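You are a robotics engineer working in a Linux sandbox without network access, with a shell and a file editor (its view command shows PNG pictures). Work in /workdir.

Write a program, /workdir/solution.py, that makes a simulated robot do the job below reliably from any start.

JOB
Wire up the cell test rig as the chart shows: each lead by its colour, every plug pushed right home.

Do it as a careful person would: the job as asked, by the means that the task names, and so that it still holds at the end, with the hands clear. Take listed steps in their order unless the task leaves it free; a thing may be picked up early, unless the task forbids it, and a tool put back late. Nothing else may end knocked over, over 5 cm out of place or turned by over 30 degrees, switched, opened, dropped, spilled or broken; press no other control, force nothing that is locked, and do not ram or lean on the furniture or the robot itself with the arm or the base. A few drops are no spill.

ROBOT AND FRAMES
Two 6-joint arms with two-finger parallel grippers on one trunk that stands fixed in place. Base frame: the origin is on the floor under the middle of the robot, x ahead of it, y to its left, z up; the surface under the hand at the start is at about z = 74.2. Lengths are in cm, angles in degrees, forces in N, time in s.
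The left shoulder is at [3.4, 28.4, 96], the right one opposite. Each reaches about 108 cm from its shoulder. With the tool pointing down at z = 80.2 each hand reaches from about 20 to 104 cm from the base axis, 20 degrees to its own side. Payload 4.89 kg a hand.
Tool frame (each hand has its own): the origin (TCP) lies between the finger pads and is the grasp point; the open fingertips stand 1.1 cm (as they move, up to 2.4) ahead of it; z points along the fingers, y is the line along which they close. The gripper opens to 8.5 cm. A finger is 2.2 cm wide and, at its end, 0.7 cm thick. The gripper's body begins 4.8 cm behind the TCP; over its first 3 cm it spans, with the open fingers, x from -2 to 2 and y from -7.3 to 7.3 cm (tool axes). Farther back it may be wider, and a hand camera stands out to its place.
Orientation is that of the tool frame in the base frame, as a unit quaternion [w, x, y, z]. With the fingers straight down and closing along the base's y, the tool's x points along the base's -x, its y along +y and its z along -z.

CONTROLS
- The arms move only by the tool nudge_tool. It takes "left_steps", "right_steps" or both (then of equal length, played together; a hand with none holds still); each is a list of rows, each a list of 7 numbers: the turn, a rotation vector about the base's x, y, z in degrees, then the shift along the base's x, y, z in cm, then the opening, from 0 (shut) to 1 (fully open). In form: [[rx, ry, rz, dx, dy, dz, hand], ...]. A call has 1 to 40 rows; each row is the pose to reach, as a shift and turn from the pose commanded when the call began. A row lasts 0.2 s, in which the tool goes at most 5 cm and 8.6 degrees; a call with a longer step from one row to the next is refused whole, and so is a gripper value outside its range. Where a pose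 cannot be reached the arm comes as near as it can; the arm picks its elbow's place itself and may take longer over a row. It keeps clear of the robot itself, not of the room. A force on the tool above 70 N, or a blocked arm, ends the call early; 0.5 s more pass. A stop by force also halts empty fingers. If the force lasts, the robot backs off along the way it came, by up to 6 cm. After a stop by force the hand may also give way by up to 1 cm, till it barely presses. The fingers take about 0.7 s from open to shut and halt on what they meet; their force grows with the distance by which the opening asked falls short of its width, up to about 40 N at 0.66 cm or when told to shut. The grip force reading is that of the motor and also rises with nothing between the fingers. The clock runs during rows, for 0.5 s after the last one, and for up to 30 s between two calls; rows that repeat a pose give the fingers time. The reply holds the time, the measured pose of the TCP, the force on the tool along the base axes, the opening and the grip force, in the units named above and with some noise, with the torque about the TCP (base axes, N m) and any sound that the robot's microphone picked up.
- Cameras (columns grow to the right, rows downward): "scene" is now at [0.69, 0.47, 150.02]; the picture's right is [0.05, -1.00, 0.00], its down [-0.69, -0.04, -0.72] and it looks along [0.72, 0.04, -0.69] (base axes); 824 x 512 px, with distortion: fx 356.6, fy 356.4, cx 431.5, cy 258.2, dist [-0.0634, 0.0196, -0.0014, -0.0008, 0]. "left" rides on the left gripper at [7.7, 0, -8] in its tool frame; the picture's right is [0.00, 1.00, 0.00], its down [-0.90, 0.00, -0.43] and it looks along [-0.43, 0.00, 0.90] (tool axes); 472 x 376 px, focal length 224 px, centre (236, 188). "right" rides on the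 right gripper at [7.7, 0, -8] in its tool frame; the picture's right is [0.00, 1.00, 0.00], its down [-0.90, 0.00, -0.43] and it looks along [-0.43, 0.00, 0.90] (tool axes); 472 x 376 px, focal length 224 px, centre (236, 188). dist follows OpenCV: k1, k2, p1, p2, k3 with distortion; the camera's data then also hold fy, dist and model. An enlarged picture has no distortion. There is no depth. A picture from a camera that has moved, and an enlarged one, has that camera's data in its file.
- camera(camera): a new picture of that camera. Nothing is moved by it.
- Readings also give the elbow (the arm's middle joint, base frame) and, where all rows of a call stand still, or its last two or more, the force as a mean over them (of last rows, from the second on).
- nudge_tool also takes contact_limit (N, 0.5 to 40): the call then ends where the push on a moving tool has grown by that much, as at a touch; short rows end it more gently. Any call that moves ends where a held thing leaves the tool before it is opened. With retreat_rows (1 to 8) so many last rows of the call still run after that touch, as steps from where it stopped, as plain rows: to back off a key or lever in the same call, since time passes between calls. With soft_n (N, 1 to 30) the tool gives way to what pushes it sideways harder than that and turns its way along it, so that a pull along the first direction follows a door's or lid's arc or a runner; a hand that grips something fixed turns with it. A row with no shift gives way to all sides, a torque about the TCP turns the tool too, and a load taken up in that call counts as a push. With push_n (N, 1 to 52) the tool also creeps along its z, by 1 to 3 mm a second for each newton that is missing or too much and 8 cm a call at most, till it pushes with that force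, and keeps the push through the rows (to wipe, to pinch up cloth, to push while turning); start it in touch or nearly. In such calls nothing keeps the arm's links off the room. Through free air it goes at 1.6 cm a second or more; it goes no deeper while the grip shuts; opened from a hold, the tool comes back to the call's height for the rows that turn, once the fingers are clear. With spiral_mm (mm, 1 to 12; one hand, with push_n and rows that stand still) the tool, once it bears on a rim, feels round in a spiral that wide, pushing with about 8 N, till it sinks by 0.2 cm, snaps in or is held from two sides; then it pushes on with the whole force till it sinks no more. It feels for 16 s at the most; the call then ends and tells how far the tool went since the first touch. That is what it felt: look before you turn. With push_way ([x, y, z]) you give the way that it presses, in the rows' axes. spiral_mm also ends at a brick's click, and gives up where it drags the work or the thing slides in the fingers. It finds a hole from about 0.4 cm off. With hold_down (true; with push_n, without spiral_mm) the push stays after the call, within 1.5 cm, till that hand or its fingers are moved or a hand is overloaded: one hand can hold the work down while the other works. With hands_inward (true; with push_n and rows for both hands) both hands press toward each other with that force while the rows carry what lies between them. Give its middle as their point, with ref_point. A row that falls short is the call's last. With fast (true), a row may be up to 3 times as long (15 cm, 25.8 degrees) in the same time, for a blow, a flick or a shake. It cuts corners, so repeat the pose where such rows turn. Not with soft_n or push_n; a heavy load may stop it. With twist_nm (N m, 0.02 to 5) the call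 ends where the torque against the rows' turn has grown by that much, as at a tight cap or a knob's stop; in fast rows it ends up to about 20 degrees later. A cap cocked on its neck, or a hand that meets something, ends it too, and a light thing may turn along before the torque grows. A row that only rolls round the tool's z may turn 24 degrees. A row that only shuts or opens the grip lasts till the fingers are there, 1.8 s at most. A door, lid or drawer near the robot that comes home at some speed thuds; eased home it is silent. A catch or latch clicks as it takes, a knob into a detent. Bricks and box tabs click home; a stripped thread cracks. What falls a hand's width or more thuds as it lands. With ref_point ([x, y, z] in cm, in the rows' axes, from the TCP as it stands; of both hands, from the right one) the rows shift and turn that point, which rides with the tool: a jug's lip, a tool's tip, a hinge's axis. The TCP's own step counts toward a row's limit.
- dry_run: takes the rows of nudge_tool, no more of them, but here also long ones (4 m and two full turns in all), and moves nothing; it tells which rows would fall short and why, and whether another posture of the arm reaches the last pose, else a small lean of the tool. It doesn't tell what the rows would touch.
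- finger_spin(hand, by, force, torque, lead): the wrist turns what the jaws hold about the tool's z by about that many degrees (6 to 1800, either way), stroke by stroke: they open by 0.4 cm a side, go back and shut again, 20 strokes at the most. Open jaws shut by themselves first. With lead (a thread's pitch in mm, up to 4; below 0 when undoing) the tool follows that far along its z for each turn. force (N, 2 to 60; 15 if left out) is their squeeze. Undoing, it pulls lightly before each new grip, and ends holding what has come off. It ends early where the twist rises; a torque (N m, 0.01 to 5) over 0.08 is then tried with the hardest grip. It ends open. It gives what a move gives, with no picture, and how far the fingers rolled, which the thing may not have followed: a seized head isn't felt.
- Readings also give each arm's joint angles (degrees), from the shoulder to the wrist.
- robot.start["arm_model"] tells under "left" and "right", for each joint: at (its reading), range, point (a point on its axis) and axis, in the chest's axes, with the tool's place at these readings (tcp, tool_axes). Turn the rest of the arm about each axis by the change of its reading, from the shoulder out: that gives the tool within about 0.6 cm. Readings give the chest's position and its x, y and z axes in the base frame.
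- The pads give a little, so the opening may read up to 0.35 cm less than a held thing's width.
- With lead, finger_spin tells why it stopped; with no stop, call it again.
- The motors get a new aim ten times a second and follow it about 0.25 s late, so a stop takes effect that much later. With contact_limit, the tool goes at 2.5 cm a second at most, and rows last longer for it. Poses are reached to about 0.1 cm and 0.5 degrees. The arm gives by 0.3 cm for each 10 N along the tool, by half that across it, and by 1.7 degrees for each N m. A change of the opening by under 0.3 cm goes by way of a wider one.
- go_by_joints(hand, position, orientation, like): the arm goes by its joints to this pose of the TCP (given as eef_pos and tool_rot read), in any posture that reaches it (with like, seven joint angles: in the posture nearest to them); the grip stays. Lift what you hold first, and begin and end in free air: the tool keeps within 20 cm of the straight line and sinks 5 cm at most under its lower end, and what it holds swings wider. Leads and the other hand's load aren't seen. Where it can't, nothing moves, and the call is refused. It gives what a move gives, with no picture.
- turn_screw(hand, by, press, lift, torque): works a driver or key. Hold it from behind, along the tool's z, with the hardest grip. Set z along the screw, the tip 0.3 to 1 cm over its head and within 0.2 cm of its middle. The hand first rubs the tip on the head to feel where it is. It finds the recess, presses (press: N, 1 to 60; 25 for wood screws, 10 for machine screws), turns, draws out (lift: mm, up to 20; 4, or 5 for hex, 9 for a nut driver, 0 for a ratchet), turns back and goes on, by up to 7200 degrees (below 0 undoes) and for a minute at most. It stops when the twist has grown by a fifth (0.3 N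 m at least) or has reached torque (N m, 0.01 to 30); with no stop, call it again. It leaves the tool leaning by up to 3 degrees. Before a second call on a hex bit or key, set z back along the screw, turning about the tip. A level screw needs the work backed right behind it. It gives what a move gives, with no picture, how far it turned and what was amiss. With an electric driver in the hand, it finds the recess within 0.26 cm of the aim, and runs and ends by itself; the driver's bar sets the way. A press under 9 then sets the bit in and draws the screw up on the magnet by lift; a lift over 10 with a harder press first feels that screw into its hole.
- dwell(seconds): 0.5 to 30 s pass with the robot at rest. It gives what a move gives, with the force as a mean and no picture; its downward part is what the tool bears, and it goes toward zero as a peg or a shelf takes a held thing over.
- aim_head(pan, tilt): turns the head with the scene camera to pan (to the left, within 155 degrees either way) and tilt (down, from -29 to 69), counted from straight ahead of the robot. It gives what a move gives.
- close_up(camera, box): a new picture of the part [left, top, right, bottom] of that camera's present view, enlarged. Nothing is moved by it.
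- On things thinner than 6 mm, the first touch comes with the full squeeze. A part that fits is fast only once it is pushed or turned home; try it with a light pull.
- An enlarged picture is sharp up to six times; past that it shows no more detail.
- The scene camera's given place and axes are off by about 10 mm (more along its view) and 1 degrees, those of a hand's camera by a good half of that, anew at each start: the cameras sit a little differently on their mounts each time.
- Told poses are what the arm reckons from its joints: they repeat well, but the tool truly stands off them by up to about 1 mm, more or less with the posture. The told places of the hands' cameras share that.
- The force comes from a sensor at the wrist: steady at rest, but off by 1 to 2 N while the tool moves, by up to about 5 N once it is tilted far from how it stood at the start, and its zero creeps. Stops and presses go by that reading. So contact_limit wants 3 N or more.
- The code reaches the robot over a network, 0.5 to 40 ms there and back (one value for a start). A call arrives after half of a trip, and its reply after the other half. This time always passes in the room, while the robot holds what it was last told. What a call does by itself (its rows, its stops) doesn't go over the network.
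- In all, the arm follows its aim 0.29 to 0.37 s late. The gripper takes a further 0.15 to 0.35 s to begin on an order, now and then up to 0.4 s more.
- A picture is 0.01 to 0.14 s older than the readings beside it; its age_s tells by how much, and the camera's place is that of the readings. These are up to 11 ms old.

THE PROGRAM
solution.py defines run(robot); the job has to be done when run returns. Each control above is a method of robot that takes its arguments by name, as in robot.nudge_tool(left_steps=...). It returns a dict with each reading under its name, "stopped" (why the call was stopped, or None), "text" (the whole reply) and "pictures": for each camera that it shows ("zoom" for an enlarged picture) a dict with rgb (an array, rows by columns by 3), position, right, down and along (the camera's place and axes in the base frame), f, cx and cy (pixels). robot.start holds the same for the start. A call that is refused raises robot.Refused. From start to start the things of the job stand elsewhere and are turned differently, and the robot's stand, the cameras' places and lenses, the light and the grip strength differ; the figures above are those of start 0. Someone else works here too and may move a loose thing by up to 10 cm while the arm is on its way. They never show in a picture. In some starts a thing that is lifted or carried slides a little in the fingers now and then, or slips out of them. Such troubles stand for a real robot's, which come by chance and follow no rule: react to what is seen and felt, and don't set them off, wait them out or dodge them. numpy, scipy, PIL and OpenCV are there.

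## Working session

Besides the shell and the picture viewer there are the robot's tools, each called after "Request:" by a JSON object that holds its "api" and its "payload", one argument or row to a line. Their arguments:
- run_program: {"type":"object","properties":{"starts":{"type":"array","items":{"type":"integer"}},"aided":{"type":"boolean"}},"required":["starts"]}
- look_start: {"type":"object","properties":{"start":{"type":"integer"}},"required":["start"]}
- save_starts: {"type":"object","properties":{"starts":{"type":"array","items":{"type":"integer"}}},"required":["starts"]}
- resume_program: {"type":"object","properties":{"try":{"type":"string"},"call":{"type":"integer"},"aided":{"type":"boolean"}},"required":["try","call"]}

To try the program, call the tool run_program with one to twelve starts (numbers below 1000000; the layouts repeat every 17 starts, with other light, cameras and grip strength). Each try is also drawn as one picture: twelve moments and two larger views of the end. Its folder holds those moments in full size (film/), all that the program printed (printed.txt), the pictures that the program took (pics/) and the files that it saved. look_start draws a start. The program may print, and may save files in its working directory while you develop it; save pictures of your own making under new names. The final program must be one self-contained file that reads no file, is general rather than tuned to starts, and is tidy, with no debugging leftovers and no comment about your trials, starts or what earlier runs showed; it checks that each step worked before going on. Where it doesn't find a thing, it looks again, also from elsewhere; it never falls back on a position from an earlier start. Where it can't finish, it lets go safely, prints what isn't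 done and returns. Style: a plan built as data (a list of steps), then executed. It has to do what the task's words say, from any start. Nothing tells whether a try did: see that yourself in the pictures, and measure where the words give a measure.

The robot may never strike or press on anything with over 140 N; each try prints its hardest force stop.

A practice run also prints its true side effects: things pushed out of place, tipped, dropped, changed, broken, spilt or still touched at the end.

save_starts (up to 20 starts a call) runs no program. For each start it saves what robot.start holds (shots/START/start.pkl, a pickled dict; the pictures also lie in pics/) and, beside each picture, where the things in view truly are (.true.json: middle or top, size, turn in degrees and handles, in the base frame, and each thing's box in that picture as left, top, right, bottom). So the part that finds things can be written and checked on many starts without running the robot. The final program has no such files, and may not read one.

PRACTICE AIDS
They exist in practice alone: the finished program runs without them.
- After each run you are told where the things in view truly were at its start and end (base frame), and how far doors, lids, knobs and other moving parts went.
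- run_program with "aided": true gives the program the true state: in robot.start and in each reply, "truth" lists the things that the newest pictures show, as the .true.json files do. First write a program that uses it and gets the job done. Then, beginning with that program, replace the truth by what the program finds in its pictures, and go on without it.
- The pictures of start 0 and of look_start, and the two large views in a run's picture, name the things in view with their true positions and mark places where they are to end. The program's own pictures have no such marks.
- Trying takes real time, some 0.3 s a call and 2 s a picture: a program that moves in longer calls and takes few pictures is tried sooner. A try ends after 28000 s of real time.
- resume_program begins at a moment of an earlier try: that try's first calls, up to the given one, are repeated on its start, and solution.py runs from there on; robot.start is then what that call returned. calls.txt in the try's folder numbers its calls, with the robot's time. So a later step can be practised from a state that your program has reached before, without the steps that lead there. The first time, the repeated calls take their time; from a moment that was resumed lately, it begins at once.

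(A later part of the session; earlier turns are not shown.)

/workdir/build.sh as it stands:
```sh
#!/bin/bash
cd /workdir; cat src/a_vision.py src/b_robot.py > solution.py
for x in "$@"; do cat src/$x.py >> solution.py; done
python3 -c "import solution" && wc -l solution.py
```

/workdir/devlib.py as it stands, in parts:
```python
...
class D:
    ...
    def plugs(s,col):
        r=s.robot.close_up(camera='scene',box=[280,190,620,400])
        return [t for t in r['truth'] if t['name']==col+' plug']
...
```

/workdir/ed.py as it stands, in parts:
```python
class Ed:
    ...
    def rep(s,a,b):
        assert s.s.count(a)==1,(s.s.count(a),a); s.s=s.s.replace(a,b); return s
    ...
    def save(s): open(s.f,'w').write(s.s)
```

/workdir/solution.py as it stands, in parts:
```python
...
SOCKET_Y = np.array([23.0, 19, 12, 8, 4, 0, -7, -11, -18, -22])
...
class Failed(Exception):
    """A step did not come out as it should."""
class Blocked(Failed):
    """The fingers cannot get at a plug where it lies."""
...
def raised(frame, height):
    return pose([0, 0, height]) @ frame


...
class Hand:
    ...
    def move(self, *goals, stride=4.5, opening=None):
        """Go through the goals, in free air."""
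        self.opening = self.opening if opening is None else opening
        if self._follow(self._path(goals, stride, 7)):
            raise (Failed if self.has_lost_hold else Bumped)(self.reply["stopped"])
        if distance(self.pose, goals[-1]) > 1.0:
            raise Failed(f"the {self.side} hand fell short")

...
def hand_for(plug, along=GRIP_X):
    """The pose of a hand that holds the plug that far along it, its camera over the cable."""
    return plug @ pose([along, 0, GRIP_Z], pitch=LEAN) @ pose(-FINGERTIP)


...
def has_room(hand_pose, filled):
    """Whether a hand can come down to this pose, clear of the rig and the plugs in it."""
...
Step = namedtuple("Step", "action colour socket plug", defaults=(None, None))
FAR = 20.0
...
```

```bash
cd /workdir && sed -n 520,870p src/b_robot.py; cat src/dev.py; cat ed.py; cat tr.sh
```

```text
    def moves(left, sockets):
        """What can come next: the plugs taken, the sockets used, the steps and their cost."""
        for colour in chart:
            own = sorted(i for i in left if plugs[i][0] == colour)
            free = [socket for socket in chart[colour] if socket in sockets]
            if colour in far and own:
                handle = min(own, key=lambda i: sum(crowds[other, i] for other in COLOURS)
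                             + 0.01 * abs(plugs[i][1][1, 3] - SOCKET_Y[free[0]]))
                steps = [Step("bring", colour, None, plugs[handle][1])]
                steps += [Step("plug", colour, socket, plugs[i][1]) for i, socket in zip(own, free)]
                yield set(own), set(free), steps, 0.05 * len(left)
                continue
            for i, socket in itertools.product(own, free):
                way = ((plugs[i][1][1, 3] - SOCKET_Y[socket]) / FAR) ** 2
                crossed = len(own) == 2 and own.index(i) != free.index(socket)
                yield {i}, {socket}, [Step("plug", colour, socket, plugs[i][1])], way + 0.6 * crossed

    def harm(taken, used, left):
        """What a move costs in plugs that it buries, and in leads that had better go first."""
        total = 0.0
        for colour in {plugs[i][0] for i in left}:
            risks = [max(buries[socket, i] for socket in used)
                     for i in left if plugs[i][0] == colour]
            total += min(risks) + 0.2 * max(risks) if colour in far else sum(risks)
            total += min(crowds[colour, i] for i in taken) + HALF * (len(risks) == 1)
        return total

    @functools.lru_cache(None)
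    def best(left, sockets):
        options = []
        for taken, used, steps, cost in moves(left, sockets):
            later, rest = best(left - taken, sockets - used)
            options.append((cost + harm(taken, used, left - taken) + later, steps + rest))
        return min(options, key=lambda option: option[0], default=(0.0, []))

    return best(frozenset(range(len(plugs))), frozenset(cables) - filled)[1]


def resting_places(bench, colour, wanted):
    """Poses near the wanted one to lay a plug at, those clear of other leads first."""
    others = bench.others(colour)
    shifts = lattice(np.arange(-6, 7, 2), np.arange(-20, 21, 2), 0).reshape(-1, 3)
    return sorted((pose(shift) @ wanted for shift in shifts),
                  key=lambda spot: bench.area(others, spot, 4.5, 4) + 0.15 * distance(spot, wanted))


def pull_goals(bench, colour, plug, spot, anchors):
    """Where to pull a spot of a cable so that its plug ends in the open, the best first."""
    others, slack = bench.others(colour), distance(plug, spot)

    def trouble(goal):
        x, y, _ = plug[:3, 3] - goal[:3, 3]
        rest = pose(goal[:3, 3], np.degrees(np.arctan2(y, x))) @ pose([slack, 0, 0])
        excess = [rest[0, 3] + 11, LANE_X - 6 - goal[0, 3], (6 - distance(rest, plug)) / 2]
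        excess += [2 * (distance(goal, anchor) + slack - TETHER) for anchor in anchors]
        turn = abs(wrapped(yaw_of(goal) - yaw_of(spot)))
        return bench.area(others, rest, 3, 3) + np.maximum(excess, 0).sum() + turn / 100

    return sorted((spot @ pose(yaw=turn) @ pose([-length, 0, 0])
                   for turn in range(-80, 81, 20) for length in (7, 10, 14)), key=trouble)


# ----------------------------------------------------------------------------------- the job

BENCH = (-50, 16), (-57, 57)
MOST_FAILURES = 12
MOST_PLANS = 80


class Job:
    """What is known of the bench, and the actions that the steps of a plan name."""

    def __init__(self, robot):
        self.robot = robot
        self.head = Camera(robot, "scene")
        self.hands = [Hand(robot, "left"), Hand(robot, "right")]
        self.chart = None
        self.bench = None
        self.loose = {}
        self.filled = set()
        self.checked = set()
        self.failures = Counter()
        self.setbacks = 0
        self.remedies = []
        self.shunned = []

    def park(self, but=None):
        for hand in self.hands:
            if hand is not but:
                hand.park()

    def nearest_hands(self, y):
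        """Both hands, first the one on whose side this place along the rig is."""
        return self.hands if place(self.head.rig, [0, y, 0])[1] > 0 else self.hands[::-1]

    def hand_to_look(self, y):
        hand = self.nearest_hands(y)[0]
        self.park(but=hand)
        return hand

    def can_work(self, hand, hand_pose):
        return has_room(hand_pose, self.filled) and hand.reaches(
            at_height(hand_pose, TRAVEL_HEIGHT), pose([1, 0, 0]) @ hand_pose)

    def open_sockets(self, colour):
        return [socket for socket in self.chart[colour] if socket not in self.filled]

    def shuns(self, plug):
        """Whether a plug is seen at a place where all tries have failed."""
        return any(distance(plug, spot) < 1.2 for spot in self.shunned)

    def take(self, hand, colour, plug):
        """Pick up a plug; leads close to it are put up with only if drawing it out has failed."""
        wary = self.setbacks < 2 and not self.shuns(plug)
        return pick_up(hand, colour, plug, self.filled, wary)

    def prepare(self):
        """Find the rig, read the chart and calibrate the three cameras."""
        self.park()
        head = self.head
        for pan, tilt in ((0, 45), (0, 38), (15, 42), (-15, 42)):
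            self.robot.aim_head(pan=pan, tilt=tilt)
            head.rig = pose([0, 0, MAT_Z], pan)
            head.look()
            overview = head.look(box([86, 0, SOCKET_Z], [18, 36, 0]))
            found = find_rig(overview)
            if found is not None:
                head.rig = head.rig @ found
                self.chart = read_chart(head.look(box([CHART_X, 0, 27], [0, 32, 17])))
            if self.chart:
                break
        else:
            raise Failed("the rig and its chart are not seen")
        rough = head.rig
        for hand in self.hands:
            hand.calibrate(rough)
            hand.park()
        head.rig = self.hands[0].camera.rig
        if not head.calibrate(overview.picture, rough, 0.001):
            raise Failed("the head camera does not make out the sockets")

    def survey(self):
        """Map the bench and find the plugs that are still loose."""
        self.park()
        views = [self.head.look([[14, -4 * side, 0], [-48, -4 * side, 0], [14, 58 * side, 0],
                                 [-28, 50 * side, 0]]) for side in (1, -1)]
        self.bench = Map(views, *BENCH)
        for colour in COLOURS:
            wanted = len(self.open_sockets(colour))
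            plugs = self.bench.find_plugs(colour) if wanted else []
            self.loose[colour] = [plug for plug in plugs if not self.shuns(plug)][:wanted]

    def plug(self, step):
        """Put a plug into its socket, or nearer to it if no one hand reaches both."""
        able = [hand for hand in self.nearest_hands(SOCKET_Y[step.socket])
                if self.can_work(hand, hand_for(step.plug))]
        if not able:
            raise Blocked("no hand can get at the plug")
        beyond = hand_for(seated(step.socket, -1.5))
        hand = next((hand for hand in able if hand.reaches(beyond)), None)
        if hand is None:
            self.tow(able[0], step.colour, step.plug)
            return
        insert(hand, step.colour, step.socket, self.take(hand, step.colour, step.plug))
        self.filled.add(step.socket)
        self.confirm(hand, step)

    def bring(self, step):
        """Take a lead that lies far to one side over to its sockets, by either plug."""
        for plug in sorted(self.loose[step.colour], key=lambda plug: distance(plug, step.plug)):
            for hand in self.nearest_hands(plug[1, 3]):
                if self.can_work(hand, hand_for(plug)):
                    self.tow(hand, step.colour, plug)
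                    return
        raise Blocked("no hand can get at either plug")

    def tow(self, hand, colour, plug):
        """Carry a plug round the other leads and lay it before its sockets."""
        sockets = self.open_sockets(colour)
        middle = SOCKET_Y[sockets].mean()
        whole_lead = len(sockets) == 2 and abs(middle - plug[1, 3]) > FAR
        side = np.sign(middle - plug[1, 3]) if whole_lead else 0
        wanted = pose([-25 if whole_lead else -14, middle + 6 * side, REST_HEIGHT], 45 * side)
        goals = map(hand_for, resting_places(self.bench, colour, wanted))
        goal = next((goal for goal in goals if self.can_work(hand, goal)), None)
        if goal is None:
            raise Failed("there is no place to lay the plug")
        self.take(hand, colour, plug)
        lane = [pose([LANE_X, y, CARRY_HEIGHT], 90 * side, LEAN)
                for y in (plug[1, 3] + 12 * side, goal[1, 3] - 5 * side) if whole_lead]
        hand.carry(drawn_back(hand.pose, -7), *lane, at_height(goal, CARRY_HEIGHT))
        check_hold(hand, PLUG_WIDTHS)
        lay_down(hand)

    def draw_out(self, step):
        """Pinch a plug's cable where it lies free, and pull the plug into the open."""
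        cable = self.bench.trace(step.colour, step.plug, 18)
        clutter = self.bench.clutter(step.colour, step.plug, cable)
        spots = sorted(cable[3:-2:2], key=lambda spot: self.bench.area(clutter, spot, 2, 2)
                       + 0.05 * distance(spot, step.plug))
        anchors = [seated(socket) for socket in self.filled & set(self.chart[step.colour])]
        for spot, turn, hand in itertools.product(spots, (0, 180),
                                                  self.nearest_hands(step.plug[1, 3])):
            if not self.can_work(hand, pinch_for(spot, turn)):
                continue
            for goal in pull_goals(self.bench, step.colour, step.plug, spot, anchors)[:8]:
                if self.can_work(hand, pinch_for(goal, turn)):
                    pinch_cable(hand, step.colour, spot, turn)
                    hand.feel(at_height(pinch_for(goal, turn), CARRY_HEIGHT - 1), 5)
                    lay_down(hand)
                    return
        raise Failed("no hand can get at the cable")

    def search(self, step):
        """Look with the hands' cameras for a plug that the head camera does not see."""
        for socket in self.open_sockets(step.colour):
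            if see_home(self.hand_to_look(SOCKET_Y[socket]), step.colour, socket):
                self.filled.add(socket)
                return
        for y, x in itertools.product((38, 20, 0, -20, -38), (-8, -28)):
            hand, lookout = self.hand_to_look(y), pose([x, y, TRAVEL_HEIGHT + 3])
            if not hand.reaches(lookout):
                continue
            hand.travel(lookout, opening=FULL_OPENING)
            near = Map([hand.camera.look()], (x - 14, x + 10), (y - 16, y + 16))
            for plug in near.find_plugs(step.colour):
                if all(distance(plug, known) > 2 for known in self.loose[step.colour]):
                    self.uncover(hand, step._replace(plug=plug))
                    return
        raise Failed("a plug is nowhere to be seen")

    def uncover(self, hand, step):
        """Get a hidden plug into the open, by its cable and by its body in turn."""
        if self.setbacks % 2 and self.can_work(hand, hand_for(step.plug)):
            self.tow(hand, step.colour, step.plug)
        else:
            self.park()
            self.draw_out(step)

    def confirm(self, hand, step):
        if not see_home(hand, step.colour, step.socket):
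            self.filled.discard(step.socket)
            raise Failed(f"no plug is home in socket {step.socket + 1}")

    def check(self, step):
        """Look at a socket once more, now that no cable is to be moved again."""
        self.confirm(self.hand_to_look(SOCKET_Y[step.socket]), step)
        self.checked.add(step.socket)

    def let_go(self):
        """Lay down whatever a hand still carries, and take the hands away."""
        for hand in self.hands:
            if hand.opening == 0 and hand.width > CABLE_WIDTHS[0] and hand.pose[2, 3] > SOCKET_Z:
                facing_rig = abs(yaw_of(hand.pose)) < 45
                hand.feel(drawn_back(hand.pose, -11 if facing_rig else -18), SNAG_FORCE)
                lay_down(hand)
            elif hand.opening == 0:
                open_and_rise(hand)
        self.park()

    def build_plan(self):
        """The steps that are left, for the leads that have not been given up."""
        chart = {colour: sockets for colour, sockets in self.chart.items()
                 if self.failures[colour] < MOST_FAILURES}
        searches = [Step("search", colour) for colour in chart
                    if len(self.loose[colour]) < len(self.open_sockets(colour))]
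        checks = [Step("check", colour, socket) for colour in chart for socket in chart[colour]
                  if socket not in self.checked]
        return (self.remedies + order_plugs(chart, self.filled, self.loose, self.bench)
                + searches + sorted(checks, key=lambda step: step.socket))

    def lies_as_planned(self, step, tolerance):
        return any(np.allclose(plug, step.plug, atol=tolerance) for plug in self.loose[step.colour])

    def still_fits(self, steps):
        if steps[0].action == "check":
            return all(step.socket in self.filled for step in steps)
        return all(self.lies_as_planned(step, 0.3) for step in steps if step.plug is not None)

    def recover(self, step, trouble):
        """Clear the hands and look again.

        A plug that cannot be taken is to be drawn out. If that does not help, it is left until
        last, to be sought again from close by.
        """
        print(f"{step.action}, {step.colour} lead: {trouble}")
        self.failures[step.colour] += 3 if step.action == "search" else 1
        self.setbacks += 1
        if step.plug is not None and (self.setbacks > 2 or isinstance(trouble, Bumped)):
            self.shunned.append(step.plug)
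            self.setbacks = 0
        self.let_go()
        self.survey()
        stuck = isinstance(trouble, Blocked) or self.setbacks > 1
        if stuck and step.action in ("plug", "bring") and self.lies_as_planned(step, 2):
            plug = min(self.loose[step.colour], key=lambda plug: distance(plug, step.plug))
            self.remedies = [Step("draw_out", step.colour, None, plug)]

    def execute(self, plan):
        """Carry out the steps of a plan for as long as they work and fit what is seen."""
        self.remedies = []
        for number, step in enumerate(plan):
            if not self.still_fits(plan[number:]):
                return
            if step.action != "check":
                self.checked.clear()
            try:
                getattr(self, step.action)(step)
            except (Failed, self.robot.Refused) as trouble:
                self.recover(step, trouble)
                return
            if step.action != "draw_out":
                self.setbacks = 0
            if step.action != "check":
                self.survey()

    def work(self):
        self.prepare()
        self.survey()
        for _ in range(MOST_PLANS):
            plan = self.build_plan()
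            if not plan:
                return
            self.execute(plan)

    def report(self):
        undone = [f"the {colour} plug in socket {socket + 1} from the left"
                  for colour, sockets in (self.chart or {}).items()
                  for socket in sockets if socket not in self.checked]
        if self.chart and not undone:
            return "All ten plugs are home."
        return "Not done, or not confirmed: " + (", ".join(undone) or "all the leads") + "."


def run(robot):
    job = Job(robot)
    for stage in (job.work, job.let_go):
        try:
            stage()
        except (Failed, robot.Refused) as trouble:
            print(f"Cannot go on: {trouble}")
    print(job.report())


# ===================================================================== dev only
import pickle, time, traceback
np.set_printoptions(precision=2, suppress=True, linewidth=200)
LOG = []; STATE = {'n': 0, 't': 0, 'truth': [], 'job': None, 'k': 0}
def P(p): return None if p is None else '[%.2f %.2f %.2f y%.1f p%.1f]' % (*p[:3, 3], yaw_of(p), pitch_of(p))
TRACE = []
def say(*a): TRACE.append(' '.join(map(str, ('#%d t%.0f' % (STATE['n'], STATE['t']), *a))))
import builtins
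def print(*a): say('!!', *a); builtins.print('#%d' % STATE['n'], *a)
class Proxy:
    def __init__(s, r): s._r = r; s.start = r.start; s.Refused = r.Refused
    def __getattr__(s, name):
        f = getattr(s._r, name)
        def g(**k):
            STATE['n'] += 1
            r = f(**k)
            STATE['t'] = r.get('time_s', STATE['t'])
            if r.get('pictures') and 'truth' in r: STATE['truth'] = r['truth']
            for p in (r.get('pictures') or {}).values(): p['call'] = STATE['n']
            LOG.append((STATE['n'], name, k, {a: b for a, b in r.items() if a != 'pictures'}))
            if name == 'nudge_tool':
                h = 'left' if 'left_steps' in k else 'right'
                extra = [l for l in r['text'].split('\n') if not l.startswith(('left', 'right', 'chest', 'head', 'time_s'))]
                o = {a: b for a, b in k.items() if 'steps' not in a and a != 'push_way'}
                if o or extra or r['stopped'] or np.abs(r[h + '_force']).max() > 3 or len(k[h + '_steps']) == 1:
                    say('   ', h[0], o, r[h + '_eef_pos'], 'F', r[h + '_force'], 'w', r[h + '_width'], [e[:24] + e[24:].replace('the force on the tool changed by as much as was asked; the commanded pose now lies on the row', 'touch')[:5 if 'as was asked' in e else 130] for e in extra] or '')
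            return r
        return g
def true_err(colour, plug, rig):
    T = [t for t in STATE['truth'] if t['name'] == colour + ' plug']
    if not T or plug is None: return ''
    w = place(rig @ plug, [.15, 0, 0]); t = min(T, key=lambda t: np.linalg.norm(t['centre'] - w))
    return 'err %s yaw %.0f tilt %s' % (w - t['centre'], wrapped(yaw_of(plug) - t.get('yaw', 0) - 90), t.get('tilt'))
PAL = {'red': (0, 0, 255), 'green': (0, 200, 0), 'blue': (255, 80, 0), 'yellow': (0, 220, 220), 'black': (255, 255, 255)}
def wrap(owner, name, after=None, before=None):
    f = getattr(owner, name) if owner else globals()[name]
    def g(*a, **k):
        if before: before(*a, **k)
        r = f(*a, **k)
        if after: after(r, *a, **k)
        return r
    if owner: setattr(owner, name, g)
    else: globals()[name] = g
def keep_views(r, m, views, *a, **k): m.views = views
wrap(Map, '__init__', keep_views)
def after_survey(r, job):
    m = job.bench; im = np.zeros(m.points.shape, np.float32)
    for v in m.views: im = np.where(v.sees(m.points)[..., None], v.rectify(m.points), im)
    im = np.clip(im[..., ::-1] * 150 / np.median(im[200:450, 200:900]), 0, 255).astype(np.uint8).copy()
    for c, ps in job.loose.items():
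        for p in ps:
            q = m.pixels(place(p, [[3, 0, 0], [1.8, 1.3, 0], [-2, 1.3, 0], [-2, -1.3, 0], [1.8, -1.3, 0]]))
            cv2.polylines(im, [np.round(q).astype(np.int32)], True, (255, 0, 255), 2)
    cv2.imwrite('map%02d_%d.jpg' % (STATE['k'], STATE['n']), im[::-1, ::-1]); STATE['k'] += 1
    say('survey', ' '.join('%s%s' % (c[:3], ['%.0f,%.0f,%.0f' % (p[0, 3], p[1, 3], yaw_of(p)) for p in ps]) for c, ps in job.loose.items() if set(job.chart[c]) - job.filled).replace("'", ''))
    LOG.append((STATE['n'], 'survey', [v.picture['call'] for v in m.views], dict(filled=set(job.filled), loose=job.loose)))
wrap(Job, 'survey', after_survey)
def after_prepare(r, job):
    for c in [job.head] + [h.camera for h in job.hands]:
        say(c.name, c.mount, P(c.rig), [len(s[1]) for s in c.sightings]); LOG.append((STATE['n'], 'cal', c.name, (c.mount, c.rig)))
    LOG.append((STATE['n'], 'chart', None, job.chart))
wrap(Job, 'prepare', after_prepare)
for n_ in ('plug', 'bring', 'draw_out', 'search'):
    if hasattr(Job, n_): wrap(Job, n_, None, lambda job, s: say('STEP', s.action, s.colour, s.socket, P(s.plug)))
def after_fit(r, edges, guess, *a, **k):
    STATE['fits'] = STATE.get('fits', []) + [round(float(r[1]), 2)]; STATE['fit'] = r
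    LOG.append((STATE['n'], 'fit', ([e.view.picture['call'] for e in edges], guess), r))
    if len(edges) == 2: say('  table fit', P(r[0]), round(r[1], 2), true_err(STATE['colour'], r[0], STATE['hand'].camera.rig))
wrap(None, 'fit_plug', after_fit)
wrap(None, 'pick_up', None, lambda hand, colour, *a, **k: STATE.update(hand=hand, colour=colour))
wrap(None, 'choose_landing', lambda r, *a: say('  landing', np.array(r)))
def reset(*a): STATE['fits'] = []
wrap(None, 'measure_held', lambda r, hand, colour, held: say('  held', P(held), '->', P(r), STATE['fits'], true_err(colour, hand.pose @ r, hand.camera.rig)), reset)
wrap(None, 'measure_gap', lambda r, hand, colour, socket: say('  gap', colour, socket, r if r is None else round(r, 2), STATE['fits'], true_err(colour, seated(socket, r or 0), hand.camera.rig)), reset)
wrap(Job, 'build_plan', lambda r, *a: say('PLAN', ' '.join('%s:%s%s' % (s.action[0], s.colour[:3], '' if s.socket is None else s.socket) for s in r if s.action != 'check')))
real_run = run
def run(robot):
    t = time.process_time()
    try: real_run(Proxy(robot))
    except Exception: traceback.print_exc(file=__import__('sys').stdout)
    say('cpu', round(time.process_time() - t))
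    open('trace.txt', 'w').write('\n'.join(TRACE) + '\n')
    pickle.dump(LOG, open('log.pkl', 'wb'))
class Ed:
    def __init__(s,f): s.f='/workdir/src/'+f+'.py'; s.s=open(s.f).read()
    def rep(s,a,b):
        assert s.s.count(a)==1,(s.s.count(a),a); s.s=s.s.replace(a,b); return s
    def between(s,a,z,b):
        assert s.s.count(a)==1,(s.s.count(a),a); i=s.s.index(a); j=s.s.index(z,i+len(a)) if z else len(s.s); s.s=s.s[:i]+b+s.s[j:]; return s
    def save(s): open(s.f,'w').write(s.s)
#!/bin/bash
# tr.sh RUN FROM TO
awk -v a=$2 -v b=$3 '{n=substr($1,2)+0} n>=a&&n<=b' /workdir/runs/$1/trace.txt | sed "s/'hardest[^']*',*//; s/'stops so[^']*',*//; s/{'contact_limit': \([0-9]*\)}/cl\1/; s/ {} / /; s/'stopped in row[^']*'/STOP/; s/ t[0-9]* */ /; s/ yaw .* tilt.*//" | cut -c1-${4:-140}
```

```bash
cd /workdir && export OMP_NUM_THREADS=1 && python3 - <<'EOF'
from ed import Ed
e=Ed('b_robot')
e.rep('+ HALF * (len(risks) == 1)','+ 0.1 * (len(risks) == 1)')
e.rep('"""What a move costs in plugs that it buries, and in leads that had better go first."""',
      '"""A move's cost: plugs that it buries, leads that had better go first or stay half done."""')
e.rep('''        raise Failed("the plug is not where it was seen")
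    hand.move(raised(hand_for(seen), 5.5))''','''        raise Failed("the plug is not where it was seen")
    if not has_room(hand_for(seen), filled):
        raise Blocked("there is no room for the hand at the plug")
    hand.move(raised(hand_for(seen), 5.5))''')
e.rep('''        frame[:3, :3] = Rotation.from_quat(np.roll(self.reply[f"{self.side}_tool_rot"], -1)).as_matrix()
''','''        quaternion = np.roll(self.reply[f"{self.side}_tool_rot"], -1)
        frame[:3, :3] = Rotation.from_quat(quaternion).as_matrix()
''')
e.rep('''                way = ((plugs[i][1][1, 3] - SOCKET_Y[socket]) / FAR) ** 2
                crossed = len(own) == 2 and own.index(i) != free.index(socket)
                yield {i}, {socket}, [Step("plug", colour, socket, plugs[i][1])], way + 0.6 * crossed
''','''                crossed = len(own) == 2 and own.index(i) != free.index(socket)
                cost = ((plugs[i][1][1, 3] - SOCKET_Y[socket]) / FAR) ** 2 + 0.6 * crossed
                yield {i}, {socket}, [Step("plug", colour, socket, plugs[i][1])], cost
''')
e.rep('''"""A move's cost: plugs that it buries, leads that had better go first or stay half done."""''',
'''"""What a move costs in plugs buried, and in leads left in the way or half plugged."""''')
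e.save()
EOF
./build.sh && awk 'length>100{print FILENAME": "FNR": "length}' solution.py; ./build.sh dev; python3 -m pyflakes solution.py 2>&1 | head
```

```text
1388 solution.py
solution.py: 601: 104
solution.py: 1062: 101
1473 solution.py
python3.13: No module named pyflakes  File "<stdin>", line 5
    '"""A move's cost: plugs that it buries, leads that had better go first or stay half done."""')
    ^^^^^^^^^^^^
SyntaxError: invalid syntax. Perhaps you forgot a comma?
```

```bash
cd /workdir && export OMP_NUM_THREADS=1 && python3 - <<'EOF'
from ed import Ed
e=Ed('b_robot')
e.rep('+ HALF * (len(risks) == 1)','+ 0.1 * (len(risks) == 1)')
e.rep('"""What a move costs in plugs that it buries, and in leads that had better go first."""',
      '"""What a move costs in plugs buried, and in leads left in the way or half plugged."""')
e.rep('''        raise Failed("the plug is not where it was seen")
    hand.move(raised(hand_for(seen), 5.5))''','''        raise Failed("the plug is not where it was seen")
    if not has_room(hand_for(seen), filled):
        raise Blocked("there is no room for the hand at the plug")
    hand.move(raised(hand_for(seen), 5.5))''')
e.rep('''        frame[:3, :3] = Rotation.from_quat(np.roll(self.reply[f"{self.side}_tool_rot"], -1)).as_matrix()
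''','''        quaternion = np.roll(self.reply[f"{self.side}_tool_rot"], -1)
        frame[:3, :3] = Rotation.from_quat(quaternion).as_matrix()
''')
e.rep('''                way = ((plugs[i][1][1, 3] - SOCKET_Y[socket]) / FAR) ** 2
                crossed = len(own) == 2 and own.index(i) != free.index(socket)
                yield {i}, {socket}, [Step("plug", colour, socket, plugs[i][1])], way + 0.6 * crossed
''','''                crossed = len(own) == 2 and own.index(i) != free.index(socket)
                cost = ((plugs[i][1][1, 3] - SOCKET_Y[socket]) / FAR) ** 2 + 0.6 * crossed
                yield {i}, {socket}, [Step("plug", colour, socket, plugs[i][1])], cost
''')
e.save()
EOF
./build.sh && awk 'length>100{print FILENAME": "FNR": "length}' solution.py; grep -n HALF solution.py | grep -v _HALF | grep -v HALF_; ./build.sh dev
```

```text
1391 solution.py
1476 solution.py
```

Request:
{"api": "run_program", "payload": {
  "starts": [35,37,38,41,42,45,46,50],
  "aided": true
}}

```text
start 35: the program ran to its end; ended at 640 s after 394 calls; force stops 0; side effects: none; picture: runs/014_start35/film.png
truly, at the start (base frame, cm): yellow lead middle [60.8, 36.0, 74.5]; yellow plug middle [72.0, 33.7, 74.8], turned -121.0 degrees; yellow plug middle [68.2, 27.2, 74.8], turned -121.0 degrees; green lead middle [65.9, 16.8, 74.6]; green plug middle [76.1, 21.8, 74.8], turned -82.0 degrees; green plug middle [77.2, 14.4, 74.8], turned -86.0 degrees; black lead middle [61.9, 6.2, 74.4]; black plug middle [77.4, 9.2, 74.8], turned -115.0 degrees; black plug middle [69.1, -7.7, 74.8], turned -116.0 degrees; red lead middle [61.9, -16.5, 74.5]; red plug middle [72.5, -12.2, 74.8], turned -88.0 degrees; red plug middle [72.8, -19.8, 74.8], turned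 -88.0 degrees; blue lead middle [66.3, -27.7, 74.5]; blue plug middle [77.7, -29.2, 74.8], turned -117.0 degrees; blue plug middle [74.3, -35.9, 74.8], turned -117.0 degrees
truly, at the end (base frame, cm): yellow lead middle [72.1, -12.5, 76.6]; yellow plug middle [82.6, -9.0, 78.7], turned -91.0 degrees; yellow plug middle [82.6, -16.0, 78.7], turned -90.0 degrees; green lead middle [72.1, 17.4, 76.6]; green plug middle [82.7, 21.0, 78.7], turned -90.0 degrees; green plug middle [82.7, 14.0, 78.7], turned -90.0 degrees; black lead middle [71.2, -7.1, 76.2]; black plug middle [82.7, 6.0, 78.7], turned -90.0 degrees; black plug middle [82.6, -20.0, 78.7], turned -90.0 degrees; red lead middle [72.1, -1.4, 76.5]; red plug middle [82.6, 2.0, 78.7], turned -90.0 degrees; red plug middle [82.6, -5.0, 78.7], turned -90.0 degrees; blue lead middle [72.4, 17.6, 76.9]; blue plug middle [82.7, 25.0, 78.7], turned -90.0 degrees; blue plug middle [82.7, 10.0, 78.7], turned -90.0 degrees
#394 All ten plugs are home.

start 37: the program ran to its end; ended at 754 s after 450 calls; force stops 0; side effects: none; picture: runs/014_start37/film.png
truly, at the start (base frame, cm): yellow lead middle [61.3, 20.1, 74.4]; yellow plug middle [72.6, 22.0, 74.8], turned -100.0 degrees; yellow plug middle [71.3, 14.5, 74.8], turned -100.0 degrees; green lead middle [61.8, 7.6, 74.5]; green plug middle [73.4, 10.2, 74.8], turned -96.0 degrees; green plug middle [71.7, 2.4, 74.9], turned -96.0 degrees; black lead middle [69.7, -2.6, 74.4]; black plug middle [82.0, 7.2, 74.8], turned -89.0 degrees; black plug middle [82.5, -11.6, 74.8], turned -88.0 degrees; red lead middle [59.9, -13.6, 74.4]; red plug middle [70.5, -9.4, 74.9], turned -88.0 degrees; red plug middle [70.8, -17.0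, 74.8], turned -88.0 degrees; blue lead middle [64.3, -26.0, 74.5]; blue plug middle [75.4, -23.4, 74.8], turned -96.0 degrees; blue plug middle [74.6, -31.0, 74.8], turned -96.0 degrees
truly, at the end (base frame, cm): yellow lead middle [77.1, -17.6, 76.5]; yellow plug middle [87.6, -14.0, 78.6], turned -91.0 degrees; yellow plug middle [87.6, -21.0, 78.7], turned -90.0 degrees; green lead middle [77.1, 12.5, 76.5]; green plug middle [87.6, 16.0, 78.7], turned -90.0 degrees; green plug middle [87.6, 9.0, 78.7], turned -89.0 degrees; black lead middle [76.2, -11.9, 76.0]; black plug middle [87.6, 1.0, 78.7], turned -90.0 degrees; black plug middle [87.6, -25.0, 78.7], turned -91.0 degrees; red lead middle [77.6, -3.7, 76.9]; red plug middle [87.6, -3.0, 78.7], turned -90.0 degrees; red plug middle [87.6, -10.0, 78.7], turned -91.0 degrees; blue lead middle [77.5, 12.7, 77.1]; blue plug middle [87.6, 5.0, 78.7], turned 91.0 degrees; blue plug middle [87.6, 20.0, 78.7], turned 90.0 degrees
#202 plug, yellow lead: it slipped out of the fingers
#315 plug, green lead: a cable has snagged
#450 All ten plugs are home.

start 38: the program ran to its end; ended at 819 s after 477 calls; force stops 0; side effects: none; picture: runs/014_start38/film.png
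truly, at the start (base frame, cm): yellow lead middle [82.4, 35.3, 74.5]; yellow plug middle [92.4, 40.9, 74.8], turned -80.0 degrees; yellow plug middle [93.7, 33.4, 74.8], turned -80.0 degrees; green lead middle [73.1, 15.6, 74.5]; green plug middle [82.3, 22.2, 74.8], turned -72.0 degrees; green plug middle [84.6, 15.0, 74.8], turned -72.0 degrees; black lead middle [66.8, -2.0, 74.5]; black plug middle [74.9, 11.4, 74.8], turned -68.0 degrees; black plug middle [81.9, -6.1, 74.8], turned -68.0 degrees; red lead middle [71.7, -15.0, 74.6]; red plug middle [82.6, -11.9, 74.8], turned -92.0 degrees; red plug middle [82.3, -19.4, 74.8], turned -93.0 degrees; blue lead middle [68.6, -33.4, 74.5]; blue plug middle [78.5, -27.7, 74.8], turned -80.0 degrees; blue plug middle [79.9, -35.2, 74.8], turned -80.0 degrees
truly, at the end (base frame, cm): yellow lead middle [77.5, -11.2, 76.9]; yellow plug middle [87.6, -16.0, 78.7], turned -93.0 degrees; yellow plug middle [87.6, -9.0, 78.7], turned 90.0 degrees; green lead middle [77.1, 17.7, 76.5]; green plug middle [87.7, 21.0, 78.7], turned -90.0 degrees; green plug middle [87.6, 14.0, 78.7], turned -90.0 degrees; black lead middle [77.4, -8.5, 76.7]; black plug middle [87.6, -20.0, 78.7], turned -90.0 degrees; black plug middle [87.6, 6.0, 78.7], turned -90.0 degrees; red lead middle [77.8, -7.5, 75.8]; red plug middle [87.6, -5.0, 78.7], turned -90.0 degrees; red plug middle [86.3, -16.4, 74.8], turned -114.0 degrees; blue lead middle [77.4, 17.5, 76.9]; blue plug middle [87.7, 25.0, 78.7], turned -90.0 degrees; blue plug middle [87.6, 10.0, 78.7], turned -90.0 degrees
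#132 plug, red lead: no hand can get at the plug
#181 plug, red lead: no hand can get at the plug
#201 plug, red lead: no hand can get at the plug
#212 draw_out, red lead: the fingers are 0.0 cm apart, so they do not hold it properly
#417 search, red lead: no hand can get at the cable
#437 search, red lead: no hand can get at the cable
#457 search, red lead: no hand can get at the cable
#477 Not done, or not confirmed: the red plug in socket 6 from the left, the red plug in socket 7 from the left.

start 41: the program ran to its end; ended at 733 s after 442 calls; force stops 0; side effects: none; picture: runs/014_start41/film.png
truly, at the start (base frame, cm): yellow lead middle [53.4, 22.1, 74.5]; yellow plug middle [63.7, 27.0, 74.8], turned -84.0 degrees; yellow plug middle [64.5, 19.5, 74.8], turned -84.0 degrees; green lead middle [51.7, 1.9, 74.5]; green plug middle [62.8, 5.0, 74.8], turned -94.0 degrees; green plug middle [62.3, -2.6, 74.8], turned -94.0 degrees; black lead middle [56.3, -9.2, 74.5]; black plug middle [68.2, 1.0, 74.8], turned -86.0 degrees; black plug middle [69.5, -17.7, 74.8], turned -86.0 degrees; red lead middle [48.1, -23.7, 74.4]; red plug middle [56.2, -15.6, 74.8], turned -64.0 degrees; red plug middle [59.5, -22.5, 74.8], turned -65.0 degrees; blue lead middle [58.5, -33.8, 74.5]; blue plug middle [69.9, -35.2, 74.8], turned -116.0 degrees; blue plug middle [66.5, -42.0, 74.8], turned -116.0 degrees; pencil middle [88.3, -58.9, 82.9], turned -29.0 degrees
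truly, at the end (base frame, cm): yellow lead middle [62.1, -22.5, 76.7]; yellow plug middle [72.6, -19.0, 78.7], turned -90.0 degrees; yellow plug middle [72.6, -26.0, 78.7], turned -90.0 degrees; green lead middle [62.1, 7.4, 76.5]; green plug middle [72.6, 11.0, 78.7], turned -90.0 degrees; green plug middle [72.6, 4.0, 78.7], turned -90.0 degrees; black lead middle [61.2, -16.7, 76.2]; black plug middle [72.6, -4.0, 78.7], turned -90.0 degrees; black plug middle [72.6, -30.0, 78.7], turned -90.0 degrees; red lead middle [62.1, -11.5, 76.5]; red plug middle [72.6, -8.0, 78.7], turned -90.0 degrees; red plug middle [72.6, -15.0, 78.7], turned -90.0 degrees; blue lead middle [62.6, 6.6, 77.1]; blue plug middle [72.6, 0.0, 78.7], turned 91.0 degrees; blue plug middle [72.6, 15.0, 78.7], turned 85.0 degrees
#107 plug, black lead: no hand can get at the plug
#381 plug, blue lead: it slipped out of the fingers
#442 All ten plugs are home.

start 42: the program ran to its end; ended at 678 s after 402 calls; force stops 0; side effects: none; picture: runs/014_start42/film.png
truly, at the start (base frame, cm): yellow lead middle [58.3, 40.2, 74.4]; yellow plug middle [69.6, 38.6, 74.8], turned -117.0 degrees; yellow plug middle [66.1, 31.8, 74.8], turned -117.0 degrees; green lead middle [57.1, 14.8, 74.5]; green plug middle [64.7, 23.4, 74.8], turned -61.0 degrees; green plug middle [68.4, 16.7, 74.8], turned -61.0 degrees; black lead middle [58.9, -7.1, 74.4]; black plug middle [71.0, 2.9, 74.8], turned -87.0 degrees; black plug middle [71.9, -15.8, 74.8], turned -87.0 degrees; red lead middle [51.3, -7.9, 74.6]; red plug middle [62.4, -4.9, 74.8], turned -95.0 degrees; red plug middle [61.8, -12.7, 74.8], turned -94.0 degrees; blue lead middle [69.9, -35.9, 74.4];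 blue plug middle [80.7, -31.9, 74.8], turned -89.0 degrees; blue plug middle [80.8, -39.5, 74.6], turned -89.0 degrees; pencil middle [93.3, -48.9, 82.9], turned -29.0 degrees
truly, at the end (base frame, cm): yellow lead middle [67.1, -12.6, 76.5]; yellow plug middle [77.6, -9.0, 78.6], turned -90.0 degrees; yellow plug middle [77.6, -16.0, 78.7], turned -90.0 degrees; green lead middle [67.1, 17.4, 76.6]; green plug middle [77.6, 21.0, 78.7], turned -90.0 degrees; green plug middle [77.7, 14.0, 78.7], turned -90.0 degrees; black lead middle [66.1, -6.8, 76.3]; black plug middle [77.6, 6.0, 78.7], turned -90.0 degrees; black plug middle [77.6, -20.0, 78.7], turned -90.0 degrees; red lead middle [67.1, -1.8, 76.6]; red plug middle [77.6, 2.0, 78.7], turned -90.0 degrees; red plug middle [77.6, -5.0, 78.7], turned -90.0 degrees; blue lead middle [67.4, 17.4, 76.8]; blue plug middle [77.7, 25.0, 78.7], turned -90.0 degrees; blue plug middle [77.6, 10.0, 78.7], turned -90.0 degrees
#402 All ten plugs are home.

start 45: the program ran to its end; ended at 679 s after 402 calls; force stops 0; side effects: none; picture: runs/014_start45/film.png
truly, at the start (base frame, cm): yellow lead middle [63.0, 39.3, 74.4]; yellow plug middle [74.7, 39.7, 74.8], turned -100.0 degrees; yellow plug middle [72.4, 33.7, 74.8], turned -104.0 degrees; green lead middle [67.2, 26.2, 74.5]; green plug middle [78.8, 25.9, 74.8], turned -105.0 degrees; green plug middle [75.8, 18.9, 74.8], turned -112.0 degrees; black lead middle [62.4, 4.5, 74.4]; black plug middle [76.9, 10.6, 74.8], turned -104.0 degrees; black plug middle [72.3, -7.7, 74.8], turned -104.0 degrees; red lead middle [64.4, -13.7, 74.5]; red plug middle [75.8, -12.9, 74.8], turned -105.0 degrees; red plug middle [73.8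, -20.2, 74.8], turned -105.0 degrees; blue lead middle [73.6, -33.1, 74.5]; blue plug middle [84.9, -31.2, 74.8], turned -100.0 degrees; blue plug middle [83.6, -38.8, 74.8], turned -100.0 degrees
truly, at the end (base frame, cm): yellow lead middle [72.1, -12.5, 76.5]; yellow plug middle [82.6, -9.0, 78.7], turned -90.0 degrees; yellow plug middle [82.6, -16.0, 78.7], turned -90.0 degrees; green lead middle [72.1, 17.2, 76.5]; green plug middle [82.6, 21.0, 78.7], turned -90.0 degrees; green plug middle [82.7, 14.0, 78.7], turned -90.0 degrees; black lead middle [71.2, -6.1, 76.0]; black plug middle [82.6, 6.0, 78.7], turned -90.0 degrees; black plug middle [82.6, -20.0, 78.7], turned -90.0 degrees; red lead middle [72.3, -0.3, 76.8]; red plug middle [82.6, 2.0, 78.7], turned -90.0 degrees; red plug middle [82.6, -5.0, 78.7], turned -90.0 degrees; blue lead middle [72.8, 16.9, 77.0]; blue plug middle [82.6, 10.0, 78.7], turned 90.0 degrees; blue plug middle [82.6, 25.0, 78.7], turned -91.0 degrees
#402 All ten plugs are home.

start 46: the program ran to its end; ended at 705 s after 403 calls; force stops 0; side effects: none; picture: runs/014_start46/film.png
truly, at the start (base frame, cm): yellow lead middle [83.4, 36.2, 74.5]; yellow plug middle [94.2, 40.1, 74.8], turned -90.0 degrees; yellow plug middle [94.3, 32.5, 74.8], turned -90.0 degrees; green lead middle [64.2, 11.2, 74.4]; green plug middle [75.1, 14.9, 74.8], turned -91.0 degrees; green plug middle [75.0, 7.2, 74.8], turned -91.0 degrees; black lead middle [66.1, 7.6, 74.5]; black plug middle [82.8, 11.0, 74.8], turned -120.0 degrees; black plug middle [73.4, -5.3, 74.8], turned -120.0 degrees; red lead middle [68.5, -12.3, 74.5]; red plug middle [79.9, -11.4, 74.8], turned -105.0 degrees; red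 plug middle [78.0, -18.7, 74.8], turned -105.0 degrees; blue lead middle [70.5, -34.9, 74.5]; blue plug middle [79.7, -28.0, 74.8], turned -72.0 degrees; blue plug middle [82.0, -35.2, 74.8], turned -72.0 degrees
truly, at the end (base frame, cm): yellow lead middle [77.5, -11.2, 76.6]; yellow plug middle [87.6, -16.0, 78.7], turned 34.0 degrees; yellow plug middle [87.6, -9.0, 78.6], turned 90.0 degrees; green lead middle [77.1, 17.5, 76.5]; green plug middle [87.7, 21.0, 78.7], turned -90.0 degrees; green plug middle [87.7, 14.0, 78.7], turned -90.0 degrees; black lead middle [76.0, -8.2, 76.3]; black plug middle [87.6, 6.0, 78.7], turned -90.0 degrees; black plug middle [87.6, -20.0, 78.7], turned -90.0 degrees; red lead middle [77.1, -1.5, 76.5]; red plug middle [87.7, 2.0, 78.7], turned -90.0 degrees; red plug middle [87.6, -5.0, 78.7], turned -90.0 degrees; blue lead middle [77.4, 17.5, 77.0]; blue plug middle [87.7, 25.0, 78.7], turned -90.0 degrees; blue plug middle [87.7, 10.0, 78.7], turned -90.0 degrees
#403 All ten plugs are home.

start 50: the program ran to its end; ended at 686 s after 415 calls; force stops 0; side effects: none; picture: runs/014_start50/film.png
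truly, at the start (base frame, cm): yellow lead middle [66.3, 28.2, 74.5]; yellow plug middle [73.7, 37.0, 74.8], turned -59.0 degrees; yellow plug middle [77.6, 30.5, 74.8], turned -59.0 degrees; green lead middle [62.8, 17.4, 74.5]; green plug middle [74.1, 19.4, 74.8], turned -99.0 degrees; green plug middle [72.9, 11.9, 74.8], turned -99.0 degrees; black lead middle [55.4, -6.8, 74.4]; black plug middle [65.5, 5.2, 74.8], turned -73.0 degrees; black plug middle [69.9, -13.1, 74.8], turned -80.0 degrees; red lead middle [62.4, -20.0, 74.5]; red plug middle [73.4, -16.8, 74.8], turned -90.0 degrees; red plug middle [73.0, -24.4, 74.8], turned -94.0 degrees; blue lead middle [66.8, -37.0, 74.5]; blue plug middle [78.0, -34.5, 74.8], turned -97.0 degrees; blue plug middle [77.1, -42.1, 74.8], turned -97.0 degrees
truly, at the end (base frame, cm): yellow lead middle [67.5, -16.3, 76.6]; yellow plug middle [77.6, -21.0, 78.7], turned -73.0 degrees; yellow plug middle [77.6, -14.0, 78.7], turned 90.0 degrees; green lead middle [67.1, 12.2, 76.5]; green plug middle [77.6, 16.0, 78.6], turned -90.0 degrees; green plug middle [77.6, 9.0, 78.7], turned -90.0 degrees; black lead middle [66.2, -12.1, 76.2]; black plug middle [77.6, 1.0, 78.7], turned -90.0 degrees; black plug middle [77.6, -25.0, 78.7], turned -90.0 degrees; red lead middle [67.1, -6.5, 76.6]; red plug middle [77.6, -3.0, 78.7], turned -90.0 degrees; red plug middle [77.6, -10.0, 78.7], turned -90.0 degrees; blue lead middle [67.6, 11.7, 77.2]; blue plug middle [77.7, 5.0, 78.7], turned 90.0 degrees; blue plug middle [77.7, 20.0, 78.7], turned 91.0 degrees
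#415 All ten plugs are home.
```

```bash
cd /workdir && grep -l leant runs/014_*/trace.txt; ls runs/014_start38/*.jpg | xargs -n1 basename | tr '\n' ' '; echo; ./tr.sh 014_start38 45 230 200 | grep -v "^#[0-9]* *[lr] " ; ./tr.sh 014_start38 395 480 200 | grep -v "^#[0-9]* *[lr] " | head -20
```

```text
map00_50.jpg map01_78.jpg map02_105.jpg map03_132.jpg map04_134.jpg map05_151.jpg map06_181.jpg map07_183.jpg map08_201.jpg map09_203.jpg map10_217.jpg map11_247.jpg map12_267.jpg map13_296.jpg map14_325.jpg map15_346.jpg map16_372.jpg map17_399.jpg map18_419.jpg map19_439.jpg map20_459.jpg 
#48 scene [-0.08 -0.28  0.11  0.09  0.05 -0.1 ] [88.99 1.96 74.15 y-0.0 p0.0] [10]
#48 left [ 0.07 -0.31 -0.06  0.33 -0.27  0.55] [88.99 1.96 74.15 y-0.0 p0.0] [10, 8, 7, 6, 6, 7, 7]
#48 right [ 0.74 -0.42 -0.84  0.49  0.1  -0.84] [89.14 2.06 74.43 y0.0 p0.0] [10, 8, 7, 6, 6, 6, 7]
#50 survey red[-7,-21,-3, -6,-14,-3] gre[-4,13,18, -7,20,18] blu[-9,-37,12, -11,-30,12] yel[3,39,12, 4,31,9] bla[-7,-8,21, -14,9,21]
#50 PLAN p:gre2 p:gre1 p:red5 p:red6 p:bla9 p:bla4 b:yel p:yel7 p:yel8 b:blu p:blu0 p:blu3
#50 STEP plug green 2 [-4.50 13.00 0.60 y18.0 p0.0]
#57 table fit [-4.47 12.99 0.54 y18.6 p1.8] 0.92 err [ 0.06 -0.   -0.11]
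#57 landing [-0.45  2.5   0.  ]
#64 held [0.50 0.01 -2.24 y0.1 p-9.9] -> [0.51 0.02 -2.23 y-0.0 p-11.3] [1.0] err [ 0.06  0.01 -0.05]
#75 gap green 2 0.06 [0.96] err [-0.02 -0.04  0.05]
#78 survey red[-7,-21,-3, -6,-14,-3] gre[-7,20,18] blu[-9,-37,12, -11,-30,12] yel[4,31,9, 3,39,9] bla[-7,-8,24]
#78 PLAN p:bla4 p:gre1 p:red5 p:red6 b:yel p:yel7 p:yel8 b:blu p:blu0 p:blu3 s:bla
#78 STEP plug black 4 [-7.40 -8.10 0.60 y24.0 p0.0]
#85 table fit [-7.30 -8.10 0.67 y22.4 p1.0] 0.99 err [-0.08  0.02  0.01]
#85 landing [-0.45  2.5   0.  ]
#92 held [0.48 -0.03 -2.13 y0.1 p-11.0] -> [0.48 0.02 -2.15 y0.1 p-13.1] [0.98] err [-0.06  0.05 -0.05]
#102 gap black 4 0.05 [1.0] err [-0.01 -0.04 -0.05]
#105 survey red[-7,-21,-42, -5,-13,-54] gre[-7,20,18] blu[-9,-37,12, -11,-30,12] yel[3,39,12, 4,31,9] bla[]
#105 PLAN p:gre1 p:red5 p:red6 b:yel p:yel7 p:yel8 b:blu p:blu0 p:blu3 s:bla
#105 STEP plug green 1 [-6.90 20.20 0.60 y18.0 p0.0]
#112 table fit [-6.93 20.17 0.64 y18.0 p0.4] 0.94 err [-0.09 -0.02 -0.01]
#112 landing [-0.45  2.5   0.  ]
#119 held [0.50 -0.07 -2.15 y-0.2 p-11.6] -> [0.46 0.01 -2.13 y0.3 p-12.5] [0.98] err [-0.06 -0.02  0.04]
#129 gap green 1 0.07 [1.0] err [-0.12 -0.04 -0.05]
#132 survey red[-7,-21,-42, -5,-13,-54] blu[-9,-37,12, -11,-30,12] yel[4,31,9, 3,39,12] bla[-14,9,21]
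#132 STEP plug red 5 [-5.00 -13.50 0.60 y-54.0 p-0.0]
#132 !! plug, red lead: no hand can get at the plug
#134 survey red[-7,-21,-42, -5,-13,-54] blu[-9,-37,12, -11,-30,12] yel[3,39,12, 4,31,9] bla[-14,9,21]
#134 PLAN d:red p:red6 p:bla9 p:red5 b:yel p:yel7 p:yel8 b:blu p:blu0 p:blu3
#134 STEP draw_out red None [-5.00 -13.50 0.60 y-54.0 p-0.0]
#151 survey red[-12,-8,-18, -14,-14,-39] blu[-9,-37,12, -11,-30,12] yel[3,39,12, 4,31,12] bla[-14,9,12]
#151 PLAN p:bla9 p:red5 p:red6 b:yel p:yel7 p:yel8 b:blu p:blu0 p:blu3
#151 STEP plug black 9 [-14.30 9.30 0.60 y12.0 p0.0]
#158 table fit [-14.35 9.29 0.64 y12.0 p0.6] 0.91 err [0.13 0.07 0.27]
#158 landing [-0.45  2.5   0.  ]
#166 held [0.56 0.01 -1.98 y0.2 p-11.5] -> [0.55 0.06 -1.99 y0.1 p-12.1] [1.0] err [0.14 0.01 0.26]
#178 gap black 9 0.07 [1.0] err [0.13 0.06 0.23]
#181 survey red[-3,-18,15, -3,-10,33] blu[-9,-37,12, -11,-30,12] yel[3,39,12, 4,31,12]
#181 PLAN p:red5 p:red6 b:yel p:yel7 p:yel8 b:blu p:blu0 p:blu3
#181 STEP plug red 5 [-2.80 -10.30 0.60 y33.0 p0.0]
#181 !! plug, red lead: no hand can get at the plug
#183 survey red[-3,-18,15, -3,-10,33] blu[-9,-37,12, -11,-30,12] yel[3,39,12, 5,31,12]
#183 PLAN d:red p:red5 p:red6 b:yel p:yel7 p:yel8 b:blu p:blu0 p:blu3
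#183 STEP draw_out red None [-2.80 -10.30 0.60 y33.0 p0.0]
#201 survey red[-3,-18,12, -10,-22,12] blu[-9,-37,12, -11,-30,12] yel[4,31,9, 3,39,12]
#201 PLAN p:red5 p:red6 b:yel p:yel7 p:yel8 b:blu p:blu0 p:blu3
#201 STEP plug red 5 [-3.20 -18.50 0.60 y12.0 p0.0]
#201 !! plug, red lead: no hand can get at the plug
#203 survey red[-3,-18,12, -10,-22,12] blu[-9,-37,12, -11,-30,12] yel[3,39,12, 4,31,12]
#203 PLAN d:red p:red5 p:red6 b:yel p:yel7 p:yel8 b:blu p:blu0 p:blu3
#203 STEP draw_out red None [-3.20 -18.50 0.60 y12.0 p0.0]
#212 !! draw_out, red lead: the fingers are 0.0 cm apart, so they do not hold it properly
#217 survey red[-10,-22,3] blu[-9,-37,12, -11,-30,12] yel[3,39,12, 4,31,12]
#217 PLAN p:red6 b:yel p:yel7 p:yel8 b:blu p:blu0 p:blu3 s:red
#217 STEP plug red 6 [-10.10 -22.50 0.60 y3.0 p0.0]
#224 table fit [-10.12 -22.49 0.54 y3.8 p-0.1] 0.9 err [0.19 0.08 0.07]
#224 landing [-2.8   2.    0.13]
#396 gap blue 3 0.1 [0.78, 0.78, 0.8, 0.79, 0.8, 0.8] err [-0.06 -0.04 -0.05]
#399 survey red[]
#399 STEP search red None None
#401 gap red 5 None [0.0, 0.0, 0.0, 0.0, 0.0, 0.0] err [ 0.04  6.96 -0.05]
#417 STEP search red None [-7.70 -17.50 0.60 y84.0 p0.0]
#417 !! search, red lead: no hand can get at the cable
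#419 survey red[]
#419 PLAN s:red
#419 STEP search red None None
#421 gap red 5 None [0.0, 0.0, 0.0, 0.0, 0.0, 0.0] err [ 0.04  6.96 -0.05]
#437 STEP search red None [-7.70 -17.50 0.60 y84.0 p0.0]
#437 !! search, red lead: no hand can get at the cable
#439 survey red[]
#439 PLAN s:red
#439 STEP search red None None
#441 gap red 5 None [0.0, 0.0, 0.0, 0.0, 0.0, 0.0] err [ 0.04  6.96 -0.05]
#457 STEP search red None [-7.70 -17.50 0.60 y84.0 p0.0]
#457 !! search, red lead: no hand can get at the cable
#459 survey red[]
#459 PLAN 
```

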